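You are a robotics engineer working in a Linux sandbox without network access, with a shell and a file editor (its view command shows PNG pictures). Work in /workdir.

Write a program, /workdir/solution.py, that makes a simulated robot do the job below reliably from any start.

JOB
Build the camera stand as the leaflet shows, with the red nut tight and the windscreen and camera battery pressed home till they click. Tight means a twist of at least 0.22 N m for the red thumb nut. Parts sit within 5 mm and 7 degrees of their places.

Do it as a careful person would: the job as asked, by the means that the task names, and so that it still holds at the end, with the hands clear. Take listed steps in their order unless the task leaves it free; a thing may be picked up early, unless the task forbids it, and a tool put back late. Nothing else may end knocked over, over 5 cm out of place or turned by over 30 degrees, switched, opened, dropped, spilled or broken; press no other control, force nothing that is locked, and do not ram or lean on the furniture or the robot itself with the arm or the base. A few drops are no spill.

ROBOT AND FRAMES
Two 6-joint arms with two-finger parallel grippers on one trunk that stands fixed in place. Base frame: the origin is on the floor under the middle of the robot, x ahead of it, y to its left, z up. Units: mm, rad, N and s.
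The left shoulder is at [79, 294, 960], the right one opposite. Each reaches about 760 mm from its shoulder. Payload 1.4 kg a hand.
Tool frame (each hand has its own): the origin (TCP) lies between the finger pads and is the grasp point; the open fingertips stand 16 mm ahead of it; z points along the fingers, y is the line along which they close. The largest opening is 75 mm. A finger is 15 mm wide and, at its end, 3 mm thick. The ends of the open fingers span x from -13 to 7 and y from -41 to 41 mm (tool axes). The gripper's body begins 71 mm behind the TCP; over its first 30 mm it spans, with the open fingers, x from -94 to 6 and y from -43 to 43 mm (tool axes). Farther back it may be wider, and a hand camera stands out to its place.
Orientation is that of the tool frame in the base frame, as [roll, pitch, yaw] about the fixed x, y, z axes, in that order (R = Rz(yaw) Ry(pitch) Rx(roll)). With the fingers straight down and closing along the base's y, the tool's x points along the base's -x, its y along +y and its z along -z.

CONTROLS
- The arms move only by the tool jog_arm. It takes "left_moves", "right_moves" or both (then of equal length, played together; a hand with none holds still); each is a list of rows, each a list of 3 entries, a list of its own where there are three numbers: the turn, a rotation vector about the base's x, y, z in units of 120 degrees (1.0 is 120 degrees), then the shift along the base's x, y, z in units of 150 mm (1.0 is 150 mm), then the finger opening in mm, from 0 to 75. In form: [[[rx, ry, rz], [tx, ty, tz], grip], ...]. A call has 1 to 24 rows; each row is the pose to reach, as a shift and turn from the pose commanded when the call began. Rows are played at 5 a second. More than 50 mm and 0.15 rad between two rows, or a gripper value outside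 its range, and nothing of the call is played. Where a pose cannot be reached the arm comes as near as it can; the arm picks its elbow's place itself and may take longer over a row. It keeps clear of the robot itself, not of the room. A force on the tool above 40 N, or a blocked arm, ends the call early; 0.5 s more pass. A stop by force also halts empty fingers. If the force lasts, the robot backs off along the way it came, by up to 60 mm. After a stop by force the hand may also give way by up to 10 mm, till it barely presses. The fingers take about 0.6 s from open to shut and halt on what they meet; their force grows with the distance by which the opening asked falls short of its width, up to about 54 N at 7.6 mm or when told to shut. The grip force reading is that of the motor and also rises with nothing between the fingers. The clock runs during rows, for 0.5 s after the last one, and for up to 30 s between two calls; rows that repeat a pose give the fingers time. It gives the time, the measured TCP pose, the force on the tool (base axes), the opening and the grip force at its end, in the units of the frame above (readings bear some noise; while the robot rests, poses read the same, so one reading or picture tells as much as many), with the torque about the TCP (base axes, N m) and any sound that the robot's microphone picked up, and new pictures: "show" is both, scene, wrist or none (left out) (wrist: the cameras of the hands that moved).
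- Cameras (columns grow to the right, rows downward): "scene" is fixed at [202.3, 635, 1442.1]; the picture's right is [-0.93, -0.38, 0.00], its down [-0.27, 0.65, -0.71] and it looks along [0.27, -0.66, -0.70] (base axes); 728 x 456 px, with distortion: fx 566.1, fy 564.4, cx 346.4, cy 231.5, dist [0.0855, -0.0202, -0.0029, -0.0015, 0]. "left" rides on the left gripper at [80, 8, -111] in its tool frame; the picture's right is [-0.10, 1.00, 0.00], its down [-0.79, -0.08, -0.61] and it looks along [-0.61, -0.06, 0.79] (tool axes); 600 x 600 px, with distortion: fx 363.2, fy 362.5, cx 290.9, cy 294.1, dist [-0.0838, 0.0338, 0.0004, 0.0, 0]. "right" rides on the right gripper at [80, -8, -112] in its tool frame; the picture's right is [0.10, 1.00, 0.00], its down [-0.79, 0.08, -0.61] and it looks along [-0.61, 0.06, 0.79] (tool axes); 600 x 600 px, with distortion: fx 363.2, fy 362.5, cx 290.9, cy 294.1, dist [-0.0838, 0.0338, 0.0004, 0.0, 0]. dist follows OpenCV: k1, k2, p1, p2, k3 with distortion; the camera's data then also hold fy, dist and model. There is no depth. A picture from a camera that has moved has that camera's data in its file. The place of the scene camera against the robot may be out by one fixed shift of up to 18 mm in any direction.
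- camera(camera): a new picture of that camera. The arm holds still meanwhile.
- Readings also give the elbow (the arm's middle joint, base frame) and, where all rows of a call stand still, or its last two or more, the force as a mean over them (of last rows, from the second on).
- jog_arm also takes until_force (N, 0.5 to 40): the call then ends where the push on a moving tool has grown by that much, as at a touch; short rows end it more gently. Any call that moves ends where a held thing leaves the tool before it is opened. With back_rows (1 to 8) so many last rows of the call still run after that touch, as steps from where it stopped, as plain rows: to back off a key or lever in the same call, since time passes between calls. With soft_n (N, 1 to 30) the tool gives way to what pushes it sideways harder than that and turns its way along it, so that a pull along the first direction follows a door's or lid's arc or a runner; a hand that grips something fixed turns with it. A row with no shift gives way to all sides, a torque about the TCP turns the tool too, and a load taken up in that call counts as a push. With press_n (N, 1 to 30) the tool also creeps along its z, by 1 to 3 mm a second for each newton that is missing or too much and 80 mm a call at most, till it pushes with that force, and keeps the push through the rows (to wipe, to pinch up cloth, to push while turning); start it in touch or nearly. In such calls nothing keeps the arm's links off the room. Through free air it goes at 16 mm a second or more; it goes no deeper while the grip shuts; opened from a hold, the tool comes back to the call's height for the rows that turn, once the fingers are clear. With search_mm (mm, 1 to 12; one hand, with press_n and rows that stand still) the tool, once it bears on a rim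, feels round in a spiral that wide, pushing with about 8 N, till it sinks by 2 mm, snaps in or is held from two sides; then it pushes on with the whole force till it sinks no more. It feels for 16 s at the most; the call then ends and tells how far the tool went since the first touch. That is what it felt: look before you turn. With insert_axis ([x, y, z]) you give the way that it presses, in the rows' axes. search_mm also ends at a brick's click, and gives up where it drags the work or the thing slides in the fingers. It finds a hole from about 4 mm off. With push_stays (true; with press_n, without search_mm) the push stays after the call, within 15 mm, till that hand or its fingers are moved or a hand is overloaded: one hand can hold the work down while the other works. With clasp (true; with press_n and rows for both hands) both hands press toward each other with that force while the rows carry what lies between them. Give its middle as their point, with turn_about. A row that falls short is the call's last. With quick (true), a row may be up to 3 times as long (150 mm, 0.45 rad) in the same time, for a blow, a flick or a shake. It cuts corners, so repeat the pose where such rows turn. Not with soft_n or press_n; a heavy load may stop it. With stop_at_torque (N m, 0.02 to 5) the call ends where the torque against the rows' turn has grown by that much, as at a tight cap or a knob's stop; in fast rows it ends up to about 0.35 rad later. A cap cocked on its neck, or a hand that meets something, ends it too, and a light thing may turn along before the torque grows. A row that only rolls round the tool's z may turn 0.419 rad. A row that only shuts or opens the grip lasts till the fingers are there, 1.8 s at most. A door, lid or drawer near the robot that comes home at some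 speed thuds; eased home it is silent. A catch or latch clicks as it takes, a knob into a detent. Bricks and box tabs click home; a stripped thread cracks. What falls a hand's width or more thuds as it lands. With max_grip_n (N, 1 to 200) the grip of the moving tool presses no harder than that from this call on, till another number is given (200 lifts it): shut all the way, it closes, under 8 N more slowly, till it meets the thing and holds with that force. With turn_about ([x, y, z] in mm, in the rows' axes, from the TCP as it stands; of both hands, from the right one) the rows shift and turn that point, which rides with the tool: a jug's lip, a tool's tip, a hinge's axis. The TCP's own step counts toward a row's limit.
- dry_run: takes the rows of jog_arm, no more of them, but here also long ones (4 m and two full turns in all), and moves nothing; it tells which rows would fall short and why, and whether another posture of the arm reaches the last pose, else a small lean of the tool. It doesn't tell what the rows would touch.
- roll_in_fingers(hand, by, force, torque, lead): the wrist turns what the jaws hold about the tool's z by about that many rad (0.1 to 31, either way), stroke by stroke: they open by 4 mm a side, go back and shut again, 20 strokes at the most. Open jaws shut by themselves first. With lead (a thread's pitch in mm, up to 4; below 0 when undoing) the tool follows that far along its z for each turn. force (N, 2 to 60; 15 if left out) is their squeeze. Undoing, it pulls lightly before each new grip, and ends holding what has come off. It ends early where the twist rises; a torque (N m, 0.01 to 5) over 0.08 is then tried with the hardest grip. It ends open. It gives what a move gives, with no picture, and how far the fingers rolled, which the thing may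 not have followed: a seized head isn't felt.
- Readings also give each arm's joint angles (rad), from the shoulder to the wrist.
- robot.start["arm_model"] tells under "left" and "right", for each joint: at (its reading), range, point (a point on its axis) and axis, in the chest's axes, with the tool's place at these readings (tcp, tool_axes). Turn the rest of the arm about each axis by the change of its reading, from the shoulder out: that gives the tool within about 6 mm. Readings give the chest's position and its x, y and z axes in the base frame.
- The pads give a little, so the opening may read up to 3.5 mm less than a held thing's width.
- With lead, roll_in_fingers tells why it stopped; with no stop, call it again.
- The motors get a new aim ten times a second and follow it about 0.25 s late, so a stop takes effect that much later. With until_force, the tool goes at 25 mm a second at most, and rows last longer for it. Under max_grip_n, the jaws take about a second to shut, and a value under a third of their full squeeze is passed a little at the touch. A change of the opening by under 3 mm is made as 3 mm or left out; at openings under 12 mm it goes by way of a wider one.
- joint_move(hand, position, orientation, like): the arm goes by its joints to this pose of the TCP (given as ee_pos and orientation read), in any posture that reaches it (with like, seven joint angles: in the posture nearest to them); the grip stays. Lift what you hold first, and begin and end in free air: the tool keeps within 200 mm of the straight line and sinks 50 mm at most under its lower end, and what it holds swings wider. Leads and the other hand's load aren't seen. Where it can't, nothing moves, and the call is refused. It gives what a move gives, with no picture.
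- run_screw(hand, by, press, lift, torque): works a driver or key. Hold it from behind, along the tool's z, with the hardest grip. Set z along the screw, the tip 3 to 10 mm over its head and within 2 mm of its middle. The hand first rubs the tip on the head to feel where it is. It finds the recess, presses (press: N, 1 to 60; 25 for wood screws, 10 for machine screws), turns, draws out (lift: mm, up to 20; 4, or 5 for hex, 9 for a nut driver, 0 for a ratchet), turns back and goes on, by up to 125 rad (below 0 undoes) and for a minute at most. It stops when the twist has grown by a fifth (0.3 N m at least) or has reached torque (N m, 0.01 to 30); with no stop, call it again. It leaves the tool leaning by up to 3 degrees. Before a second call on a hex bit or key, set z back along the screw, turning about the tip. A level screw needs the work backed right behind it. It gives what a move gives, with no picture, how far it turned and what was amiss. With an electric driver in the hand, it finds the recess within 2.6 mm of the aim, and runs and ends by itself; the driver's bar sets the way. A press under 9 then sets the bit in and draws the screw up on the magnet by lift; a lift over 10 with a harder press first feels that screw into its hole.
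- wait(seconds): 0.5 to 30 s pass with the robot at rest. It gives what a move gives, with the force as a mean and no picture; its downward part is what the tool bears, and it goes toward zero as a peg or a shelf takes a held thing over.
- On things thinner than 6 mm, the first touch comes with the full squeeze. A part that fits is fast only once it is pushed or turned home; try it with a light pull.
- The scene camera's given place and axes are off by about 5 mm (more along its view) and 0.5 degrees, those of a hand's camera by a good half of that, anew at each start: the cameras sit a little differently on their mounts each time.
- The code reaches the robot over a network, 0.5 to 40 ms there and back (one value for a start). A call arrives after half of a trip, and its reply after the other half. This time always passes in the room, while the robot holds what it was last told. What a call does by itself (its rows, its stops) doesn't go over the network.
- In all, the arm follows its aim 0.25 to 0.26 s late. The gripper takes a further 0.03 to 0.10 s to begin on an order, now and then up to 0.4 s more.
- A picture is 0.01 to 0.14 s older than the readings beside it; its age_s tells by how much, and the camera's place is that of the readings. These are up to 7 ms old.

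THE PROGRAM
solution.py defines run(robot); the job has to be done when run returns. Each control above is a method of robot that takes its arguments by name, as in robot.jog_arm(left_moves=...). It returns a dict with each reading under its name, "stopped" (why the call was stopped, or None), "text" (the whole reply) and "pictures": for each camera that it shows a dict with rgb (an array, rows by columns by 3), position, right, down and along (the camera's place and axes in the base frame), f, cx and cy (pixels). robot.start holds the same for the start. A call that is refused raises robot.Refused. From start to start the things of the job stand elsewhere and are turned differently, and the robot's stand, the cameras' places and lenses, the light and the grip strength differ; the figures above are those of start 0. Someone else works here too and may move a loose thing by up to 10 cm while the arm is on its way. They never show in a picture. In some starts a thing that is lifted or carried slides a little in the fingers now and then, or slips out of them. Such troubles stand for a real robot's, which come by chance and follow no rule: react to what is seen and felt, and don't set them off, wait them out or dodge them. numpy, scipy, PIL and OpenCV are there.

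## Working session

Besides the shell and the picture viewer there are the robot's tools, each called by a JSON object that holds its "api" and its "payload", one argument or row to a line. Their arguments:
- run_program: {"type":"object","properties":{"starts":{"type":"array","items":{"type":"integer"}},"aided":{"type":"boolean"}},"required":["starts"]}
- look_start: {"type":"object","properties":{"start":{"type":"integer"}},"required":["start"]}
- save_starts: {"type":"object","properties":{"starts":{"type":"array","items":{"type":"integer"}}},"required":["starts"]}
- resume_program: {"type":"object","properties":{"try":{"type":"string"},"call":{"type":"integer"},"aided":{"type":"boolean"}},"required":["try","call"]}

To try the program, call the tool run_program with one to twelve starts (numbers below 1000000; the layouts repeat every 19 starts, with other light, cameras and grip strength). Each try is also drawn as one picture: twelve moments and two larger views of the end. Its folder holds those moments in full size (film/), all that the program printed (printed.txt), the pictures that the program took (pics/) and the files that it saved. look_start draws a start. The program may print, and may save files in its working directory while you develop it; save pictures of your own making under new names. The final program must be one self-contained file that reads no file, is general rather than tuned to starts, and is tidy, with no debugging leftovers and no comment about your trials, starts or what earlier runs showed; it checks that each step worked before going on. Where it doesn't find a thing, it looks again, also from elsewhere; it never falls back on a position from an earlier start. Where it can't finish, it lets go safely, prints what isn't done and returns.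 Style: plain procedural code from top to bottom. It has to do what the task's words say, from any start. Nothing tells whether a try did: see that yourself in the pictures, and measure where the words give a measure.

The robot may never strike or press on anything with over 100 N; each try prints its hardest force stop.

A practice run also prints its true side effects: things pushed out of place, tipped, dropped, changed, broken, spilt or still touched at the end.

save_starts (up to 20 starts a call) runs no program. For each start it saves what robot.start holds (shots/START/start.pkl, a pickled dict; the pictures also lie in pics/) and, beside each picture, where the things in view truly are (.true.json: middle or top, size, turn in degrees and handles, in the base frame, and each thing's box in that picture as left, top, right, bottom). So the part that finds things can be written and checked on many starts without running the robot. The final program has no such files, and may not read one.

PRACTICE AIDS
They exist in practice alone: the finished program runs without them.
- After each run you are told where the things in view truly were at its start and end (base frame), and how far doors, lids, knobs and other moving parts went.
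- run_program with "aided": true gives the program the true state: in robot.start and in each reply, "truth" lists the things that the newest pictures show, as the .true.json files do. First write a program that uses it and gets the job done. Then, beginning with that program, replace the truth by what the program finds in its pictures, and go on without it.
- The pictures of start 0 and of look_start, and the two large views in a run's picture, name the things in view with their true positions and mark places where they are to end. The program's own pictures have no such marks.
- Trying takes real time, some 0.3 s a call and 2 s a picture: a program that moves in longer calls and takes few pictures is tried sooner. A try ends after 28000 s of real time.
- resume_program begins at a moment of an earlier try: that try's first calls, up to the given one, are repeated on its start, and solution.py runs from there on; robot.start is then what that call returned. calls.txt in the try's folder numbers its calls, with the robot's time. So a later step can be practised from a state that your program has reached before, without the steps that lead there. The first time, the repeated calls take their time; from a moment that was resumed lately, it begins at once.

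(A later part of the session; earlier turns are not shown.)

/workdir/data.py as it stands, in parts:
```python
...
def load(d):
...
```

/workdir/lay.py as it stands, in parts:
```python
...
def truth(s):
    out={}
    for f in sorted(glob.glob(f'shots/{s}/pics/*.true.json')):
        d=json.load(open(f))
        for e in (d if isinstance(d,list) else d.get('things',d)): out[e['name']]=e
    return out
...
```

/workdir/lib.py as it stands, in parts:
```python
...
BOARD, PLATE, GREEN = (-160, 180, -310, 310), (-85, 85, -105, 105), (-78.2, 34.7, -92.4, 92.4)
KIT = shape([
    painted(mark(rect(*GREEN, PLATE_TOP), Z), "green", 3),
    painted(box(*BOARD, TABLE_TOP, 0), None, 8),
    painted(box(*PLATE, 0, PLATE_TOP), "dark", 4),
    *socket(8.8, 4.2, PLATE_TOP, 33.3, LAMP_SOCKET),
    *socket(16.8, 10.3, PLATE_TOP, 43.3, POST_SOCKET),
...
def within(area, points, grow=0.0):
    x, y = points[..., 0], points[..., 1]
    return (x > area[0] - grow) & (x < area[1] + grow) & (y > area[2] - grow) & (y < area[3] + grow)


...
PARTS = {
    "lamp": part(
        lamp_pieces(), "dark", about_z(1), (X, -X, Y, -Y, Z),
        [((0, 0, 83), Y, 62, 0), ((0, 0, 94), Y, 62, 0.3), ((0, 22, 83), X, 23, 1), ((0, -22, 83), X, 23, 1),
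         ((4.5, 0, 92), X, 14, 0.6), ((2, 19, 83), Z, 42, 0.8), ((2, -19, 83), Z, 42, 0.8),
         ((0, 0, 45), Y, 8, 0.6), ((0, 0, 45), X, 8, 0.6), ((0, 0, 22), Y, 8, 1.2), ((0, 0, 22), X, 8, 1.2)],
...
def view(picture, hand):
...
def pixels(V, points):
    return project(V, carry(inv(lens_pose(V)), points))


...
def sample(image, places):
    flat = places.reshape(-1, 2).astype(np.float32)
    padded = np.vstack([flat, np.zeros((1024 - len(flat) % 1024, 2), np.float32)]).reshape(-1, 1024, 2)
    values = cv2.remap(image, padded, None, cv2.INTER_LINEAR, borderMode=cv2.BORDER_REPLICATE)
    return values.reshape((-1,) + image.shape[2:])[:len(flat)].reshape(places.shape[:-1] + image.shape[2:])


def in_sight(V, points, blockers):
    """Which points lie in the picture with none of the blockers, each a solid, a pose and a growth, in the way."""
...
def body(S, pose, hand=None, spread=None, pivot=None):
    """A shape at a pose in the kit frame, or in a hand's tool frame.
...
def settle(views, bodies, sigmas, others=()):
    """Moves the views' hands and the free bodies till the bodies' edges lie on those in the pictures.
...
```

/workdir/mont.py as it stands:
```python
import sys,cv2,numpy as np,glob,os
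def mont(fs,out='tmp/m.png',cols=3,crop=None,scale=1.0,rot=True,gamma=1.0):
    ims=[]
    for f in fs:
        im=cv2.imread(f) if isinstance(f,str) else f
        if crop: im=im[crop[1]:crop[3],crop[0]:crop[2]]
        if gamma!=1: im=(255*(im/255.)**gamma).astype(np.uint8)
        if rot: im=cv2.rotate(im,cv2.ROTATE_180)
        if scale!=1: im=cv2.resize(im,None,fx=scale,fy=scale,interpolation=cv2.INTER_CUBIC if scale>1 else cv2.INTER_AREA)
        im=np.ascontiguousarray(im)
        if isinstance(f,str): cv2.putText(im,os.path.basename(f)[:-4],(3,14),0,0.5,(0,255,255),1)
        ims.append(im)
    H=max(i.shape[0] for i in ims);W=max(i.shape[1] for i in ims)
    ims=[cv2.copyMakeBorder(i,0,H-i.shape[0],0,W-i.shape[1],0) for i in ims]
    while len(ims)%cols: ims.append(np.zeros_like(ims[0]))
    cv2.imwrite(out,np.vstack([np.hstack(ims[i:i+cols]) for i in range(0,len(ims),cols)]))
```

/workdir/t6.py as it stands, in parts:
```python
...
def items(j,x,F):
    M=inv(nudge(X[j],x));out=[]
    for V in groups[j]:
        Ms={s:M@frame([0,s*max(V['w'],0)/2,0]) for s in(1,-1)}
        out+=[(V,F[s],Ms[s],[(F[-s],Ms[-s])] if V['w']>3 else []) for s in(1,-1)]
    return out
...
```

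{"api": "run_program", "payload": {
  "starts": [1,2,3,4,5,6,7,9,11,12,13,15]
}}

```text
start 1: the program ran to its end; ended at 35 s after 17 calls; force stops 0; side effects: none; picture: runs/008_start1/film.png
truly, at the start (base frame, mm): silver post middle [553.0, 175.0, 839.0], turned -90.0 degrees; blue camera arm middle [508.0, 363.0, 753.0], turned -172.0 degrees; black camera middle [395.0, -182.0, 775.0], turned -6.0 degrees; small lamp middle [587.0, -120.0, 757.0], turned 35.0 degrees; white diffuser middle [478.0, -255.0, 770.0], turned -90.0 degrees; silver microphone middle [568.0, -270.0, 789.0], turned -90.0 degrees; red thumb nut middle [304.0, 15.0, 756.0], turned 109.0 degrees; yellow camera battery middle [455.0, -325.0, 748.0], turned -77.0 degrees; orange windscreen middle [314.0, -86.0, 759.0], turned -120.0 degrees; stand plate middle [448.0, 0.0, 767.0], turned -90.0 degrees; grey kit board middle [458.0, 0.0, 755.0], turned -90.0 degrees
truly, at the end (base frame, mm): silver post middle [553.0, 175.0, 839.0], turned -90.0 degrees; blue camera arm middle [508.0, 363.0, 753.0], turned -172.0 degrees; black camera middle [395.0, -182.0, 775.0], turned -6.0 degrees; small lamp middle [587.0, -120.0, 757.0], turned 35.0 degrees; white diffuser middle [478.0, -255.0, 770.0], turned -90.0 degrees; silver microphone middle [568.0, -270.0, 789.0], turned -90.0 degrees; red thumb nut middle [304.0, 15.0, 756.0], turned 109.0 degrees; yellow camera battery middle [455.0, -325.0, 748.0], turned -77.0 degrees; orange windscreen middle [314.0, -86.0, 759.0], turned -120.0 degrees
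[np.float64(0.87), np.float64(0.94), np.float64(0.86), np.float64(0.83), np.float64(0.87), np.float64(0.83), np.float64(0.8)]

start 2: the program ran to its end; ended at 36 s after 18 calls; force stops 0; side effects: none; picture: runs/008_start2/film.png
truly, at the start (base frame, mm): silver post middle [603.0, 275.0, 839.0], turned -90.0 degrees; blue camera arm middle [577.0, 376.0, 755.0], turned -173.0 degrees; black camera middle [363.0, -56.0, 774.0], turned -101.0 degrees; small lamp middle [635.0, -12.0, 757.0], turned -26.0 degrees; white diffuser middle [528.0, -155.0, 770.0], turned -90.0 degrees; red thumb nut middle [357.0, 239.0, 756.0], turned -43.0 degrees; yellow camera battery middle [498.0, -289.0, 746.0], turned 54.0 degrees; orange windscreen middle [364.0, 110.0, 759.0], turned 1.0 degrees; stand plate middle [498.0, 100.0, 767.0], turned -90.0 degrees; grey kit board middle [508.0, 100.0, 755.0], turned -90.0 degrees
truly, at the end (base frame, mm): silver post middle [603.0, 275.0, 839.0], turned -90.0 degrees; blue camera arm middle [577.0, 376.0, 755.0], turned -173.0 degrees; black camera middle [363.0, -56.0, 774.0], turned -101.0 degrees; small lamp middle [635.0, -12.0, 757.0], turned -26.0 degrees; white diffuser middle [528.0, -155.0, 770.0], turned -90.0 degrees; red thumb nut middle [357.0, 239.0, 756.0], turned -43.0 degrees; yellow camera battery middle [498.0, -289.0, 746.0], turned 54.0 degrees; orange windscreen middle [364.0, 110.0, 759.0], turned 1.0 degrees
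[np.float64(0.86), np.float64(0.91), np.float64(0.82), np.float64(0.85), np.float64(0.88), np.float64(0.78), np.float64(0.85)]

start 3: the program ran to its end; ended at 39 s after 19 calls; force stops 0; side effects: none; picture: runs/008_start3/film.png
truly, at the start (base frame, mm): silver post middle [553.0, 275.0, 839.0], turned -90.0 degrees; blue camera arm middle [398.0, 380.0, 755.0], turned 92.0 degrees; black camera middle [392.0, -80.0, 775.0], turned 61.0 degrees; small lamp middle [569.0, 120.0, 757.0], turned 150.0 degrees; white diffuser middle [478.0, -155.0, 770.0], turned -90.0 degrees; silver microphone middle [568.0, -170.0, 789.0], turned -90.0 degrees; red thumb nut middle [427.0, 247.0, 756.0], turned 136.0 degrees; yellow camera battery middle [562.0, -276.0, 746.0], turned 118.0 degrees; orange windscreen middle [293.0, 59.0, 759.0], turned -147.0 degrees; stand plate middle [448.0, 100.0, 767.0], turned -90.0 degrees; grey kit board middle [458.0, 100.0, 755.0], turned -90.0 degrees
truly, at the end (base frame, mm): silver post middle [553.0, 275.0, 839.0], turned -90.0 degrees; blue camera arm middle [398.0, 380.0, 755.0], turned 92.0 degrees; black camera middle [392.0, -80.0, 775.0], turned 61.0 degrees; small lamp middle [569.0, 120.0, 757.0], turned 150.0 degrees; white diffuser middle [478.0, -155.0, 770.0], turned -90.0 degrees; silver microphone middle [568.0, -170.0, 789.0], turned -90.0 degrees; red thumb nut middle [427.0, 247.0, 756.0], turned 136.0 degrees; yellow camera battery middle [562.0, -276.0, 746.0], turned 118.0 degrees; orange windscreen middle [293.0, 59.0, 759.0], turned -147.0 degrees; stand plate middle [448.0, 100.0, 767.0], turned -90.0 degrees; grey kit board middle [458.0, 100.0, 755.0], turned -90.0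 degrees
[np.float64(0.89), np.float64(0.93), np.float64(0.9), np.float64(0.87), np.float64(0.89), np.float64(0.87), np.float64(0.85)]

start 4: the program ran to its end; ended at 38 s after 19 calls; force stops 0; side effects: none; picture: runs/008_start4/film.png
truly, at the start (base frame, mm): silver post middle [553.0, 225.0, 839.0], turned -90.0 degrees; blue camera arm middle [476.0, 265.0, 755.0], turned -12.0 degrees; black camera middle [305.0, 123.0, 774.0], turned 52.0 degrees; small lamp middle [570.0, -60.0, 757.0], turned 79.0 degrees; white diffuser middle [478.0, -205.0, 770.0], turned -90.0 degrees; silver microphone middle [568.0, -220.0, 789.0], turned -90.0 degrees; red thumb nut middle [298.0, 224.0, 756.0], turned -122.0 degrees; yellow camera battery middle [376.0, -258.0, 751.0], turned 32.0 degrees; orange windscreen middle [326.0, -70.0, 759.0], turned -60.0 degrees; stand plate middle [448.0, 50.0, 767.0], turned -90.0 degrees; grey kit board middle [458.0, 50.0, 755.0], turned -90.0 degrees
truly, at the end (base frame, mm): silver post middle [553.0, 225.0, 839.0], turned -90.0 degrees; blue camera arm middle [476.0, 265.0, 755.0], turned -12.0 degrees; black camera middle [305.0, 123.0, 774.0], turned 52.0 degrees; small lamp middle [570.0, -60.0, 757.0], turned 79.0 degrees; white diffuser middle [478.0, -205.0, 770.0], turned -90.0 degrees; silver microphone middle [568.0, -220.0, 789.0], turned -90.0 degrees; red thumb nut middle [298.0, 224.0, 756.0], turned -122.0 degrees; yellow camera battery middle [376.0, -258.0, 751.0], turned 32.0 degrees; orange windscreen middle [326.0, -70.0, 759.0], turned -60.0 degrees
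[np.float64(0.88), np.float64(0.92), np.float64(0.9), np.float64(0.8), np.float64(0.88), np.float64(0.84), np.float64(0.84)]

start 5: the program ran to its end; ended at 34 s after 17 calls; force stops 0; side effects: none; picture: runs/008_start5/film.png
truly, at the start (base frame, mm): silver post middle [603.0, 125.0, 839.0], turned -90.0 degrees; blue camera arm middle [553.0, 254.0, 755.0], turned 141.0 degrees; black camera middle [441.0, -211.0, 775.0], turned -26.0 degrees; small lamp middle [603.0, -230.0, 797.0], turned -90.0 degrees; white diffuser middle [528.0, -305.0, 770.0], turned -90.0 degrees; silver microphone middle [618.0, -320.0, 789.0], turned -90.0 degrees; red thumb nut middle [373.0, -107.0, 756.0], turned -105.0 degrees; yellow camera battery middle [464.0, -341.0, 751.0], turned 153.0 degrees; orange windscreen middle [354.0, -227.0, 759.0], turned -57.0 degrees; stand plate middle [498.0, -50.0, 767.0], turned -90.0 degrees; grey kit board middle [508.0, -50.0, 755.0], turned -90.0 degrees
truly, at the end (base frame, mm): silver post middle [603.0, 125.0, 839.0], turned -90.0 degrees; blue camera arm middle [553.0, 254.0, 755.0], turned 141.0 degrees; black camera middle [441.0, -211.0, 775.0], turned -26.0 degrees; small lamp middle [603.0, -230.0, 797.0], turned -90.0 degrees; white diffuser middle [528.0, -305.0, 770.0], turned -90.0 degrees; silver microphone middle [618.0, -320.0, 789.0], turned -90.0 degrees; red thumb nut middle [373.0, -107.0, 756.0], turned -105.0 degrees; yellow camera battery middle [464.0, -341.0, 751.0], turned 153.0 degrees; orange windscreen middle [354.0, -227.0, 759.0], turned -57.0 degrees
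[np.float64(0.89), np.float64(0.92), np.float64(0.86), np.float64(0.88), np.float64(0.91), np.float64(0.82), np.float64(0.82)]

start 6: the program ran to its end; ended at 40 s after 19 calls; force stops 0; side effects: none; picture: runs/008_start6/film.png
truly, at the start (base frame, mm): silver post middle [553.0, 275.0, 839.0], turned -90.0 degrees; blue camera arm middle [409.0, 429.0, 754.0], turned -172.0 degrees; black camera middle [291.0, 38.0, 774.0], turned -162.0 degrees; small lamp middle [594.0, 152.0, 757.0], turned -13.0 degrees; white diffuser middle [478.0, -155.0, 770.0], turned -90.0 degrees; silver microphone middle [568.0, -170.0, 789.0], turned -90.0 degrees; red thumb nut middle [300.0, 191.0, 756.0], turned -31.0 degrees; yellow camera battery middle [369.0, -220.0, 749.0], turned 46.0 degrees; orange windscreen middle [299.0, 104.0, 759.0], turned 86.0 degrees; stand plate middle [448.0, 100.0, 767.0], turned -90.0 degrees; grey kit board middle [458.0, 100.0, 755.0], turned -90.0 degrees
truly, at the end (base frame, mm): silver post middle [553.0, 275.0, 839.0], turned -90.0 degrees; blue camera arm middle [409.0, 429.0, 754.0], turned -172.0 degrees; black camera middle [291.0, 38.0, 774.0], turned -162.0 degrees; small lamp middle [594.0, 152.0, 757.0], turned -13.0 degrees; white diffuser middle [478.0, -155.0, 770.0], turned -90.0 degrees; silver microphone middle [568.0, -170.0, 789.0], turned -90.0 degrees; red thumb nut middle [300.0, 191.0, 756.0], turned -31.0 degrees; yellow camera battery middle [369.0, -220.0, 749.0], turned 46.0 degrees; orange windscreen middle [299.0, 104.0, 759.0], turned 86.0 degrees; stand plate middle [448.0, 100.0, 767.0], turned -90.0 degrees
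[np.float64(0.86), np.float64(0.88), np.float64(0.87), np.float64(0.8), np.float64(0.87), np.float64(0.86), np.float64(0.81)]

start 7: the program ran to its end; ended at 37 s after 18 calls; force stops 0; side effects: none; picture: runs/008_start7/film.png
truly, at the start (base frame, mm): silver post middle [553.0, 275.0, 839.0], turned -90.0 degrees; blue camera arm middle [421.0, 281.0, 755.0], turned -123.0 degrees; black camera middle [318.0, 63.0, 774.0], turned -115.0 degrees; small lamp middle [581.0, -29.0, 757.0], turned 49.0 degrees; white diffuser middle [478.0, -155.0, 770.0], turned -90.0 degrees; silver microphone middle [568.0, -170.0, 789.0], turned -90.0 degrees; red thumb nut middle [289.0, 131.0, 756.0], turned -81.0 degrees; yellow camera battery middle [420.0, -141.0, 751.0], turned 24.0 degrees; orange windscreen middle [323.0, -2.0, 759.0], turned 106.0 degrees; stand plate middle [448.0, 100.0, 767.0], turned -90.0 degrees; grey kit board middle [458.0, 100.0, 755.0], turned -90.0 degrees; stand leaflet middle [745.0, 88.0, 873.0], turned -90.0 degrees
truly, at the end (base frame, mm): silver post middle [553.0, 275.0, 839.0], turned -90.0 degrees; blue camera arm middle [421.0, 281.0, 755.0], turned -123.0 degrees; black camera middle [318.0, 63.0, 774.0], turned -115.0 degrees; small lamp middle [581.0, -29.0, 757.0], turned 49.0 degrees; white diffuser middle [478.0, -155.0, 770.0], turned -90.0 degrees; silver microphone middle [568.0, -170.0, 789.0], turned -90.0 degrees; yellow camera battery middle [420.0, -141.0, 751.0], turned 24.0 degrees; orange windscreen middle [323.0, -2.0, 759.0], turned 106.0 degrees; stand plate middle [448.0, 100.0, 767.0], turned -90.0 degrees
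[np.float64(0.86), np.float64(0.91), np.float64(0.9), np.float64(0.86), np.float64(0.88), np.float64(0.87), np.float64(0.84)]

start 9: the program ran to its end; ended at 39 s after 20 calls; force stops 0; side effects: none; picture: runs/008_start9/film.png
truly, at the start (base frame, mm): silver post middle [553.0, 325.0, 839.0], turned -90.0 degrees; blue camera arm middle [458.0, 424.0, 755.0], turned -87.0 degrees; black camera middle [308.0, -7.0, 774.0], turned -172.0 degrees; small lamp middle [591.0, 236.0, 757.0], turned 168.0 degrees; white diffuser middle [478.0, -105.0, 770.0], turned -90.0 degrees; silver microphone middle [568.0, -120.0, 789.0], turned -90.0 degrees; red thumb nut middle [278.0, 290.0, 751.0], turned -15.0 degrees; yellow camera battery middle [616.0, -120.0, 751.0], turned -18.0 degrees; orange windscreen middle [410.0, 292.0, 759.0], turned 68.0 degrees; stand plate middle [448.0, 150.0, 767.0], turned -90.0 degrees; grey kit board middle [458.0, 150.0, 755.0], turned -90.0 degrees
truly, at the end (base frame, mm): silver post middle [553.0, 325.0, 839.0], turned -90.0 degrees; blue camera arm middle [458.0, 424.0, 755.0], turned -87.0 degrees; black camera middle [308.0, -7.0, 774.0], turned -172.0 degrees; small lamp middle [591.0, 236.0, 757.0], turned 168.0 degrees; white diffuser middle [478.0, -105.0, 770.0], turned -90.0 degrees; silver microphone middle [568.0, -120.0, 789.0], turned -90.0 degrees; red thumb nut middle [278.0, 290.0, 751.0], turned -15.0 degrees; yellow camera battery middle [616.0, -120.0, 751.0], turned -18.0 degrees; orange windscreen middle [410.0, 292.0, 759.0], turned 68.0 degrees; stand plate middle [448.0, 150.0, 767.0], turned -90.0 degrees; grey kit board middle [458.0, 150.0, 755.0], turned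 -90.0 degrees
[np.float64(0.87), np.float64(0.2), np.float64(0.47), np.float64(0.83), np.float64(0.87), np.float64(0.87), np.float64(0.81)]

start 11: the program ran to its end; ended at 34 s after 18 calls; force stops 0; side effects: none; picture: runs/008_start11/film.png
truly, at the start (base frame, mm): silver post middle [553.0, 225.0, 839.0], turned -90.0 degrees; blue camera arm middle [559.0, 321.0, 755.0], turned 32.0 degrees; black camera middle [358.0, -115.0, 776.0], turned -90.0 degrees; small lamp middle [596.0, -117.0, 757.0], turned 179.0 degrees; white diffuser middle [478.0, -205.0, 770.0], turned -90.0 degrees; silver microphone middle [568.0, -220.0, 789.0], turned -90.0 degrees; red thumb nut middle [497.0, 200.0, 756.0], turned 76.0 degrees; yellow camera battery middle [429.0, -294.0, 746.0], turned -158.0 degrees; orange windscreen middle [276.0, 48.0, 757.0], turned -135.0 degrees
truly, at the end (base frame, mm): silver post middle [553.0, 225.0, 839.0], turned -90.0 degrees; blue camera arm middle [559.0, 321.0, 755.0], turned 32.0 degrees; black camera middle [358.0, -115.0, 776.0], turned -90.0 degrees; small lamp middle [596.0, -117.0, 757.0], turned 179.0 degrees; white diffuser middle [478.0, -205.0, 770.0], turned -90.0 degrees; silver microphone middle [568.0, -220.0, 789.0], turned -90.0 degrees; red thumb nut middle [497.0, 200.0, 756.0], turned 76.0 degrees; yellow camera battery middle [429.0, -294.0, 746.0], turned -158.0 degrees; orange windscreen middle [276.0, 48.0, 757.0], turned -135.0 degrees
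[np.float64(0.85), np.float64(0.86), np.float64(0.84), np.float64(0.83), np.float64(0.86), np.float64(0.82), np.float64(0.85)]

start 12: the program ran to its end; ended at 37 s after 17 calls; force stops 0; side effects: none; picture: runs/008_start12/film.png
truly, at the start (base frame, mm): silver post middle [503.0, 225.0, 839.0], turned -90.0 degrees; blue camera arm middle [398.0, 335.0, 755.0], turned 9.0 degrees; black camera middle [246.0, -10.0, 774.0], turned -141.0 degrees; small lamp middle [508.0, -55.0, 776.0], turned -30.0 degrees; white diffuser middle [428.0, -205.0, 770.0], turned -90.0 degrees; silver microphone middle [518.0, -220.0, 789.0], turned -90.0 degrees; red thumb nut middle [279.0, 202.0, 756.0], turned 75.0 degrees; yellow camera battery middle [263.0, -133.0, 751.0], turned -70.0 degrees; orange windscreen middle [226.0, -71.0, 757.0], turned -137.0 degrees; stand plate middle [398.0, 50.0, 767.0], turned -90.0 degrees; grey kit board middle [408.0, 50.0, 755.0], turned -90.0 degrees; stand leaflet middle [698.0, 11.0, 873.0], turned -88.0 degrees
truly, at the end (base frame, mm): silver post middle [503.0, 225.0, 839.0], turned -90.0 degrees; blue camera arm middle [398.0, 335.0, 755.0], turned 9.0 degrees; black camera middle [246.0, -10.0, 774.0], turned -141.0 degrees; small lamp middle [508.0, -55.0, 776.0], turned -30.0 degrees; white diffuser middle [428.0, -205.0, 770.0], turned -90.0 degrees; silver microphone middle [518.0, -220.0, 789.0], turned -90.0 degrees; red thumb nut middle [279.0, 202.0, 756.0], turned 75.0 degrees; yellow camera battery middle [263.0, -133.0, 751.0], turned -70.0 degrees; orange windscreen middle [226.0, -71.0, 757.0], turned -137.0 degrees
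[np.float64(0.86), np.float64(0.92), np.float64(0.92), np.float64(0.85), np.float64(0.9), np.float64(0.83), np.float64(0.88)]

start 13: the program ran to its end; ended at 35 s after 17 calls; force stops 0; side effects: none; picture: runs/008_start13/film.png
truly, at the start (base frame, mm): silver post middle [603.0, 125.0, 839.0], turned -90.0 degrees; blue camera arm middle [464.0, 147.0, 755.0], turned -103.0 degrees; black camera middle [354.0, -7.0, 774.0], turned -121.0 degrees; small lamp middle [567.0, -206.0, 756.0], turned -175.0 degrees; white diffuser middle [528.0, -305.0, 770.0], turned -90.0 degrees; silver microphone middle [618.0, -320.0, 789.0], turned -90.0 degrees; red thumb nut middle [330.0, -142.0, 754.0], turned 84.0 degrees; yellow camera battery middle [448.0, -375.0, 748.0], turned 73.0 degrees; orange windscreen middle [468.0, -191.0, 759.0], turned -13.0 degrees; stand plate middle [498.0, -50.0, 767.0], turned -90.0 degrees; grey kit board middle [508.0, -50.0, 755.0], turned -90.0 degrees
truly, at the end (base frame, mm): silver post middle [603.0, 125.0, 839.0], turned -90.0 degrees; blue camera arm middle [464.0, 147.0, 755.0], turned -103.0 degrees; black camera middle [354.0, -7.0, 774.0], turned -121.0 degrees; white diffuser middle [528.0, -305.0, 770.0], turned -90.0 degrees; silver microphone middle [618.0, -320.0, 789.0], turned -90.0 degrees; red thumb nut middle [330.0, -142.0, 754.0], turned 84.0 degrees; yellow camera battery middle [448.0, -375.0, 748.0], turned 73.0 degrees; orange windscreen middle [468.0, -191.0, 759.0], turned -13.0 degrees
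[np.float64(0.86), np.float64(0.93), np.float64(0.91), np.float64(0.86), np.float64(0.49), np.float64(0.34), np.float64(0.59)]

start 15: the program ran to its end; ended at 37 s after 18 calls; force stops 0; side effects: none; picture: runs/008_start15/film.png
truly, at the start (base frame, mm): silver post middle [553.0, 225.0, 839.0], turned -90.0 degrees; blue camera arm middle [547.0, 338.0, 755.0], turned -91.0 degrees; black camera middle [358.0, -115.0, 776.0], turned -90.0 degrees; small lamp middle [589.0, -63.0, 757.0], turned -123.0 degrees; white diffuser middle [478.0, -205.0, 770.0], turned -90.0 degrees; silver microphone middle [568.0, -220.0, 789.0], turned -90.0 degrees; red thumb nut middle [453.0, 203.0, 756.0], turned 37.0 degrees; yellow camera battery middle [358.0, -306.0, 746.0], turned -145.0 degrees; orange windscreen middle [303.0, -38.0, 759.0], turned -49.0 degrees; stand plate middle [448.0, 50.0, 767.0], turned -90.0 degrees; grey kit board middle [458.0, 50.0, 755.0], turned -90.0 degrees
truly, at the end (base frame, mm): silver post middle [553.0, 225.0, 839.0], turned -90.0 degrees; blue camera arm middle [547.0, 338.0, 755.0], turned -91.0 degrees; black camera middle [358.0, -115.0, 776.0], turned -90.0 degrees; small lamp middle [589.0, -63.0, 757.0], turned -123.0 degrees; white diffuser middle [478.0, -205.0, 770.0], turned -90.0 degrees; silver microphone middle [568.0, -220.0, 789.0], turned -90.0 degrees; red thumb nut middle [453.0, 203.0, 756.0], turned 37.0 degrees; yellow camera battery middle [358.0, -306.0, 746.0], turned -145.0 degrees; orange windscreen middle [303.0, -38.0, 759.0], turned -49.0 degrees
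[np.float64(0.88), np.float64(0.92), np.float64(0.83), np.float64(0.75), np.float64(0.81), np.float64(0.75), np.float64(0.74)]
```

```bash
cd /workdir; cat > sv.py <<'E'
from lib import *
import pickle,glob,lay,time
from mont import mont
np.set_printoptions(precision=2,suppress=True,linewidth=200)
NAMES=dict(lamp='small lamp',diffuser='white diffuser',microphone='silver microphone',windscreen='orange windscreen',post='silver post',arm='blue camera arm',nut='red thumb nut',camera='black camera',battery='yellow camera battery')
def survey(s):
    f=sorted(glob.glob(f'runs/00[78]_start{s}/views.pkl'))[-1];out=[]
    for d in pickle.load(open(f,'rb')):
        V=view(d['pic'],d['hand']);V.raw=d['pic']['rgb'];V.tool,V.mount,V.doubt,V.robot=d['tool'],d['mount'],d['doubt'],d['robot']
        b=body(KIT,np.eye(4));W=copy(V);W.doubt=np.eye(6)*1e-10;settle([W],[b],(1,),V.robot);V.share=b.share
        out.append(V)
    return out
def centre(s,n):
    t=lay.truth(s).get(NAMES[n])
    return None if t is None else np.array(t['centre'])-[*lay.KITS[s],745]
STARTS=[0,1,2,3,4,5,6,7,8,9,11,12,13,15]
E
cat > k3.py <<'E'
from sv import *
g=np.stack(np.meshgrid(np.arange(-150,175,12.),np.arange(-300,301,12.),[0.]),-1).reshape(-1,3);g=g[~within(PLATE,g,15)]
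rows={}
for s in STARTS:
    line=[]
    for V in survey(s):
        if V.share<0.7: continue
        bl=[(b.shape,V.tool if b.hand else b.pose,3) for b in V.robot]
        ok=in_sight(V,g,bl);w=np.median(sample(V.rgb,pixels(V,g[ok])),0);line.append(w.astype(int))
        def add(n,P):
            P=np.atleast_2d(P);P=P[in_sight(V,P,bl)]
            for c in sample(V.rgb,pixels(V,P)): rows.setdefault(n,[]).append((c+4)/(w+4))
        for n in PARTS:
            c=centre(s,n)
            if c is not None and n!='lamp': add(n,c+np.random.normal(size=(8,3))*[2,2,2]+(n=='camera')*np.array([0,0,10]))
        add('board',g[::40]);add('table',[[0,-340,-5],[-100,-340,-5],[-175,0,-5],[100,-400,-5]]);add('plate',[[45,-40,7],[45,40,7],[75,40,7],[0,99,7],[0,-99,7]]);add('socket',[[62,0,25],[62,-76,20]])
    if s<4: print(s,*line)
for n,r in rows.items():
    r=np.array(r);f=np.c_[np.log(r[:,0]/r[:,1]),np.log(r[:,2]/r[:,1]),np.log(r.max(1))]
    print(f'{n:11s}',len(r),*np.percentile(f,[3,15,50,85,97],axis=0).T)
E
python k3.py
```

```text
0 [130 146 165] [145 163 183] [144 161 183] [156 158 167] [144 147 155] [136 140 148] [126 130 137]
1 [213 214 224] [208 207 218] [231 231 241] [174 182 196] [148 156 169] [145 153 165] [143 151 163]
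2 [143 138 136] [156 149 149] [159 153 152] [162 146 139] [151 136 128] [146 131 123] [158 143 134]
3 [140 128 124] [136 127 121] [143 133 129] [150 132 125] [164 146 137] [137 117 112] [144 125 118]
post        251 [-0.05 -0.03 -0.01  0.02  0.08] [-0.08 -0.02  0.01  0.04  0.08] [-0.5  -0.42 -0.32 -0.22  0.  ]
arm         353 [-0.64 -0.57 -0.48 -0.42 -0.28] [0.33 0.4  0.45 0.49 0.5 ] [-0.25 -0.09  0.02  0.13  0.24]
nut         347 [0.7  0.84 1.02 1.13 1.2 ] [-0.19 -0.14 -0.1  -0.07 -0.04] [-0.03  0.15  0.28  0.35  0.6 ]
camera      404 [-0.06 -0.03 -0.    0.01  0.04] [-0.05 -0.03  0.    0.03  0.06] [-1.8  -1.17 -0.89 -0.68 -0.51]
board       1260 [-0.06 -0.02 -0.    0.01  0.04] [-0.08 -0.02 -0.    0.02  0.1 ] [-0.85 -0.24  0.02  0.15  0.32]
table       82 [-0.01  0.02  0.04  0.06  0.45] [-0.68 -0.1  -0.08 -0.05 -0.04] [-0.24 -0.06  0.04  0.21  0.3 ]
plate       326 [-0.04 -0.02 -0.    0.01  0.03] [-0.04 -0.01  0.01  0.03  0.04] [-1.16 -0.98 -0.81 -0.65 -0.51]
socket      131 [-0.09 -0.03  0.    0.03  0.07] [-0.07 -0.03  0.    0.03  0.05] [-2.65 -1.59 -1.21 -0.9  -0.69]
windscreen  274 [0.26 0.54 0.59 0.63 0.65] [-0.8  -0.77 -0.72 -0.68 -0.6 ] [-0.12  0.13  0.32  0.45  0.62]
diffuser    279 [-0.    0.01  0.04  0.05  0.08] [-0.1  -0.07 -0.05 -0.03 -0.  ] [-0.59 -0.3  -0.1   0.13  0.46]
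battery     167 [0.22 0.25 0.28 0.32 0.35] [-1.55 -1.38 -1.28 -1.   -0.73] [0.07 0.14 0.25 0.41 0.52]
microphone  206 [-0.01 -0.    0.01  0.04  0.05] [-0.07 -0.04 -0.02  0.    0.01] [-0.49 -0.43 -0.36 -0.28 -0.18]
```

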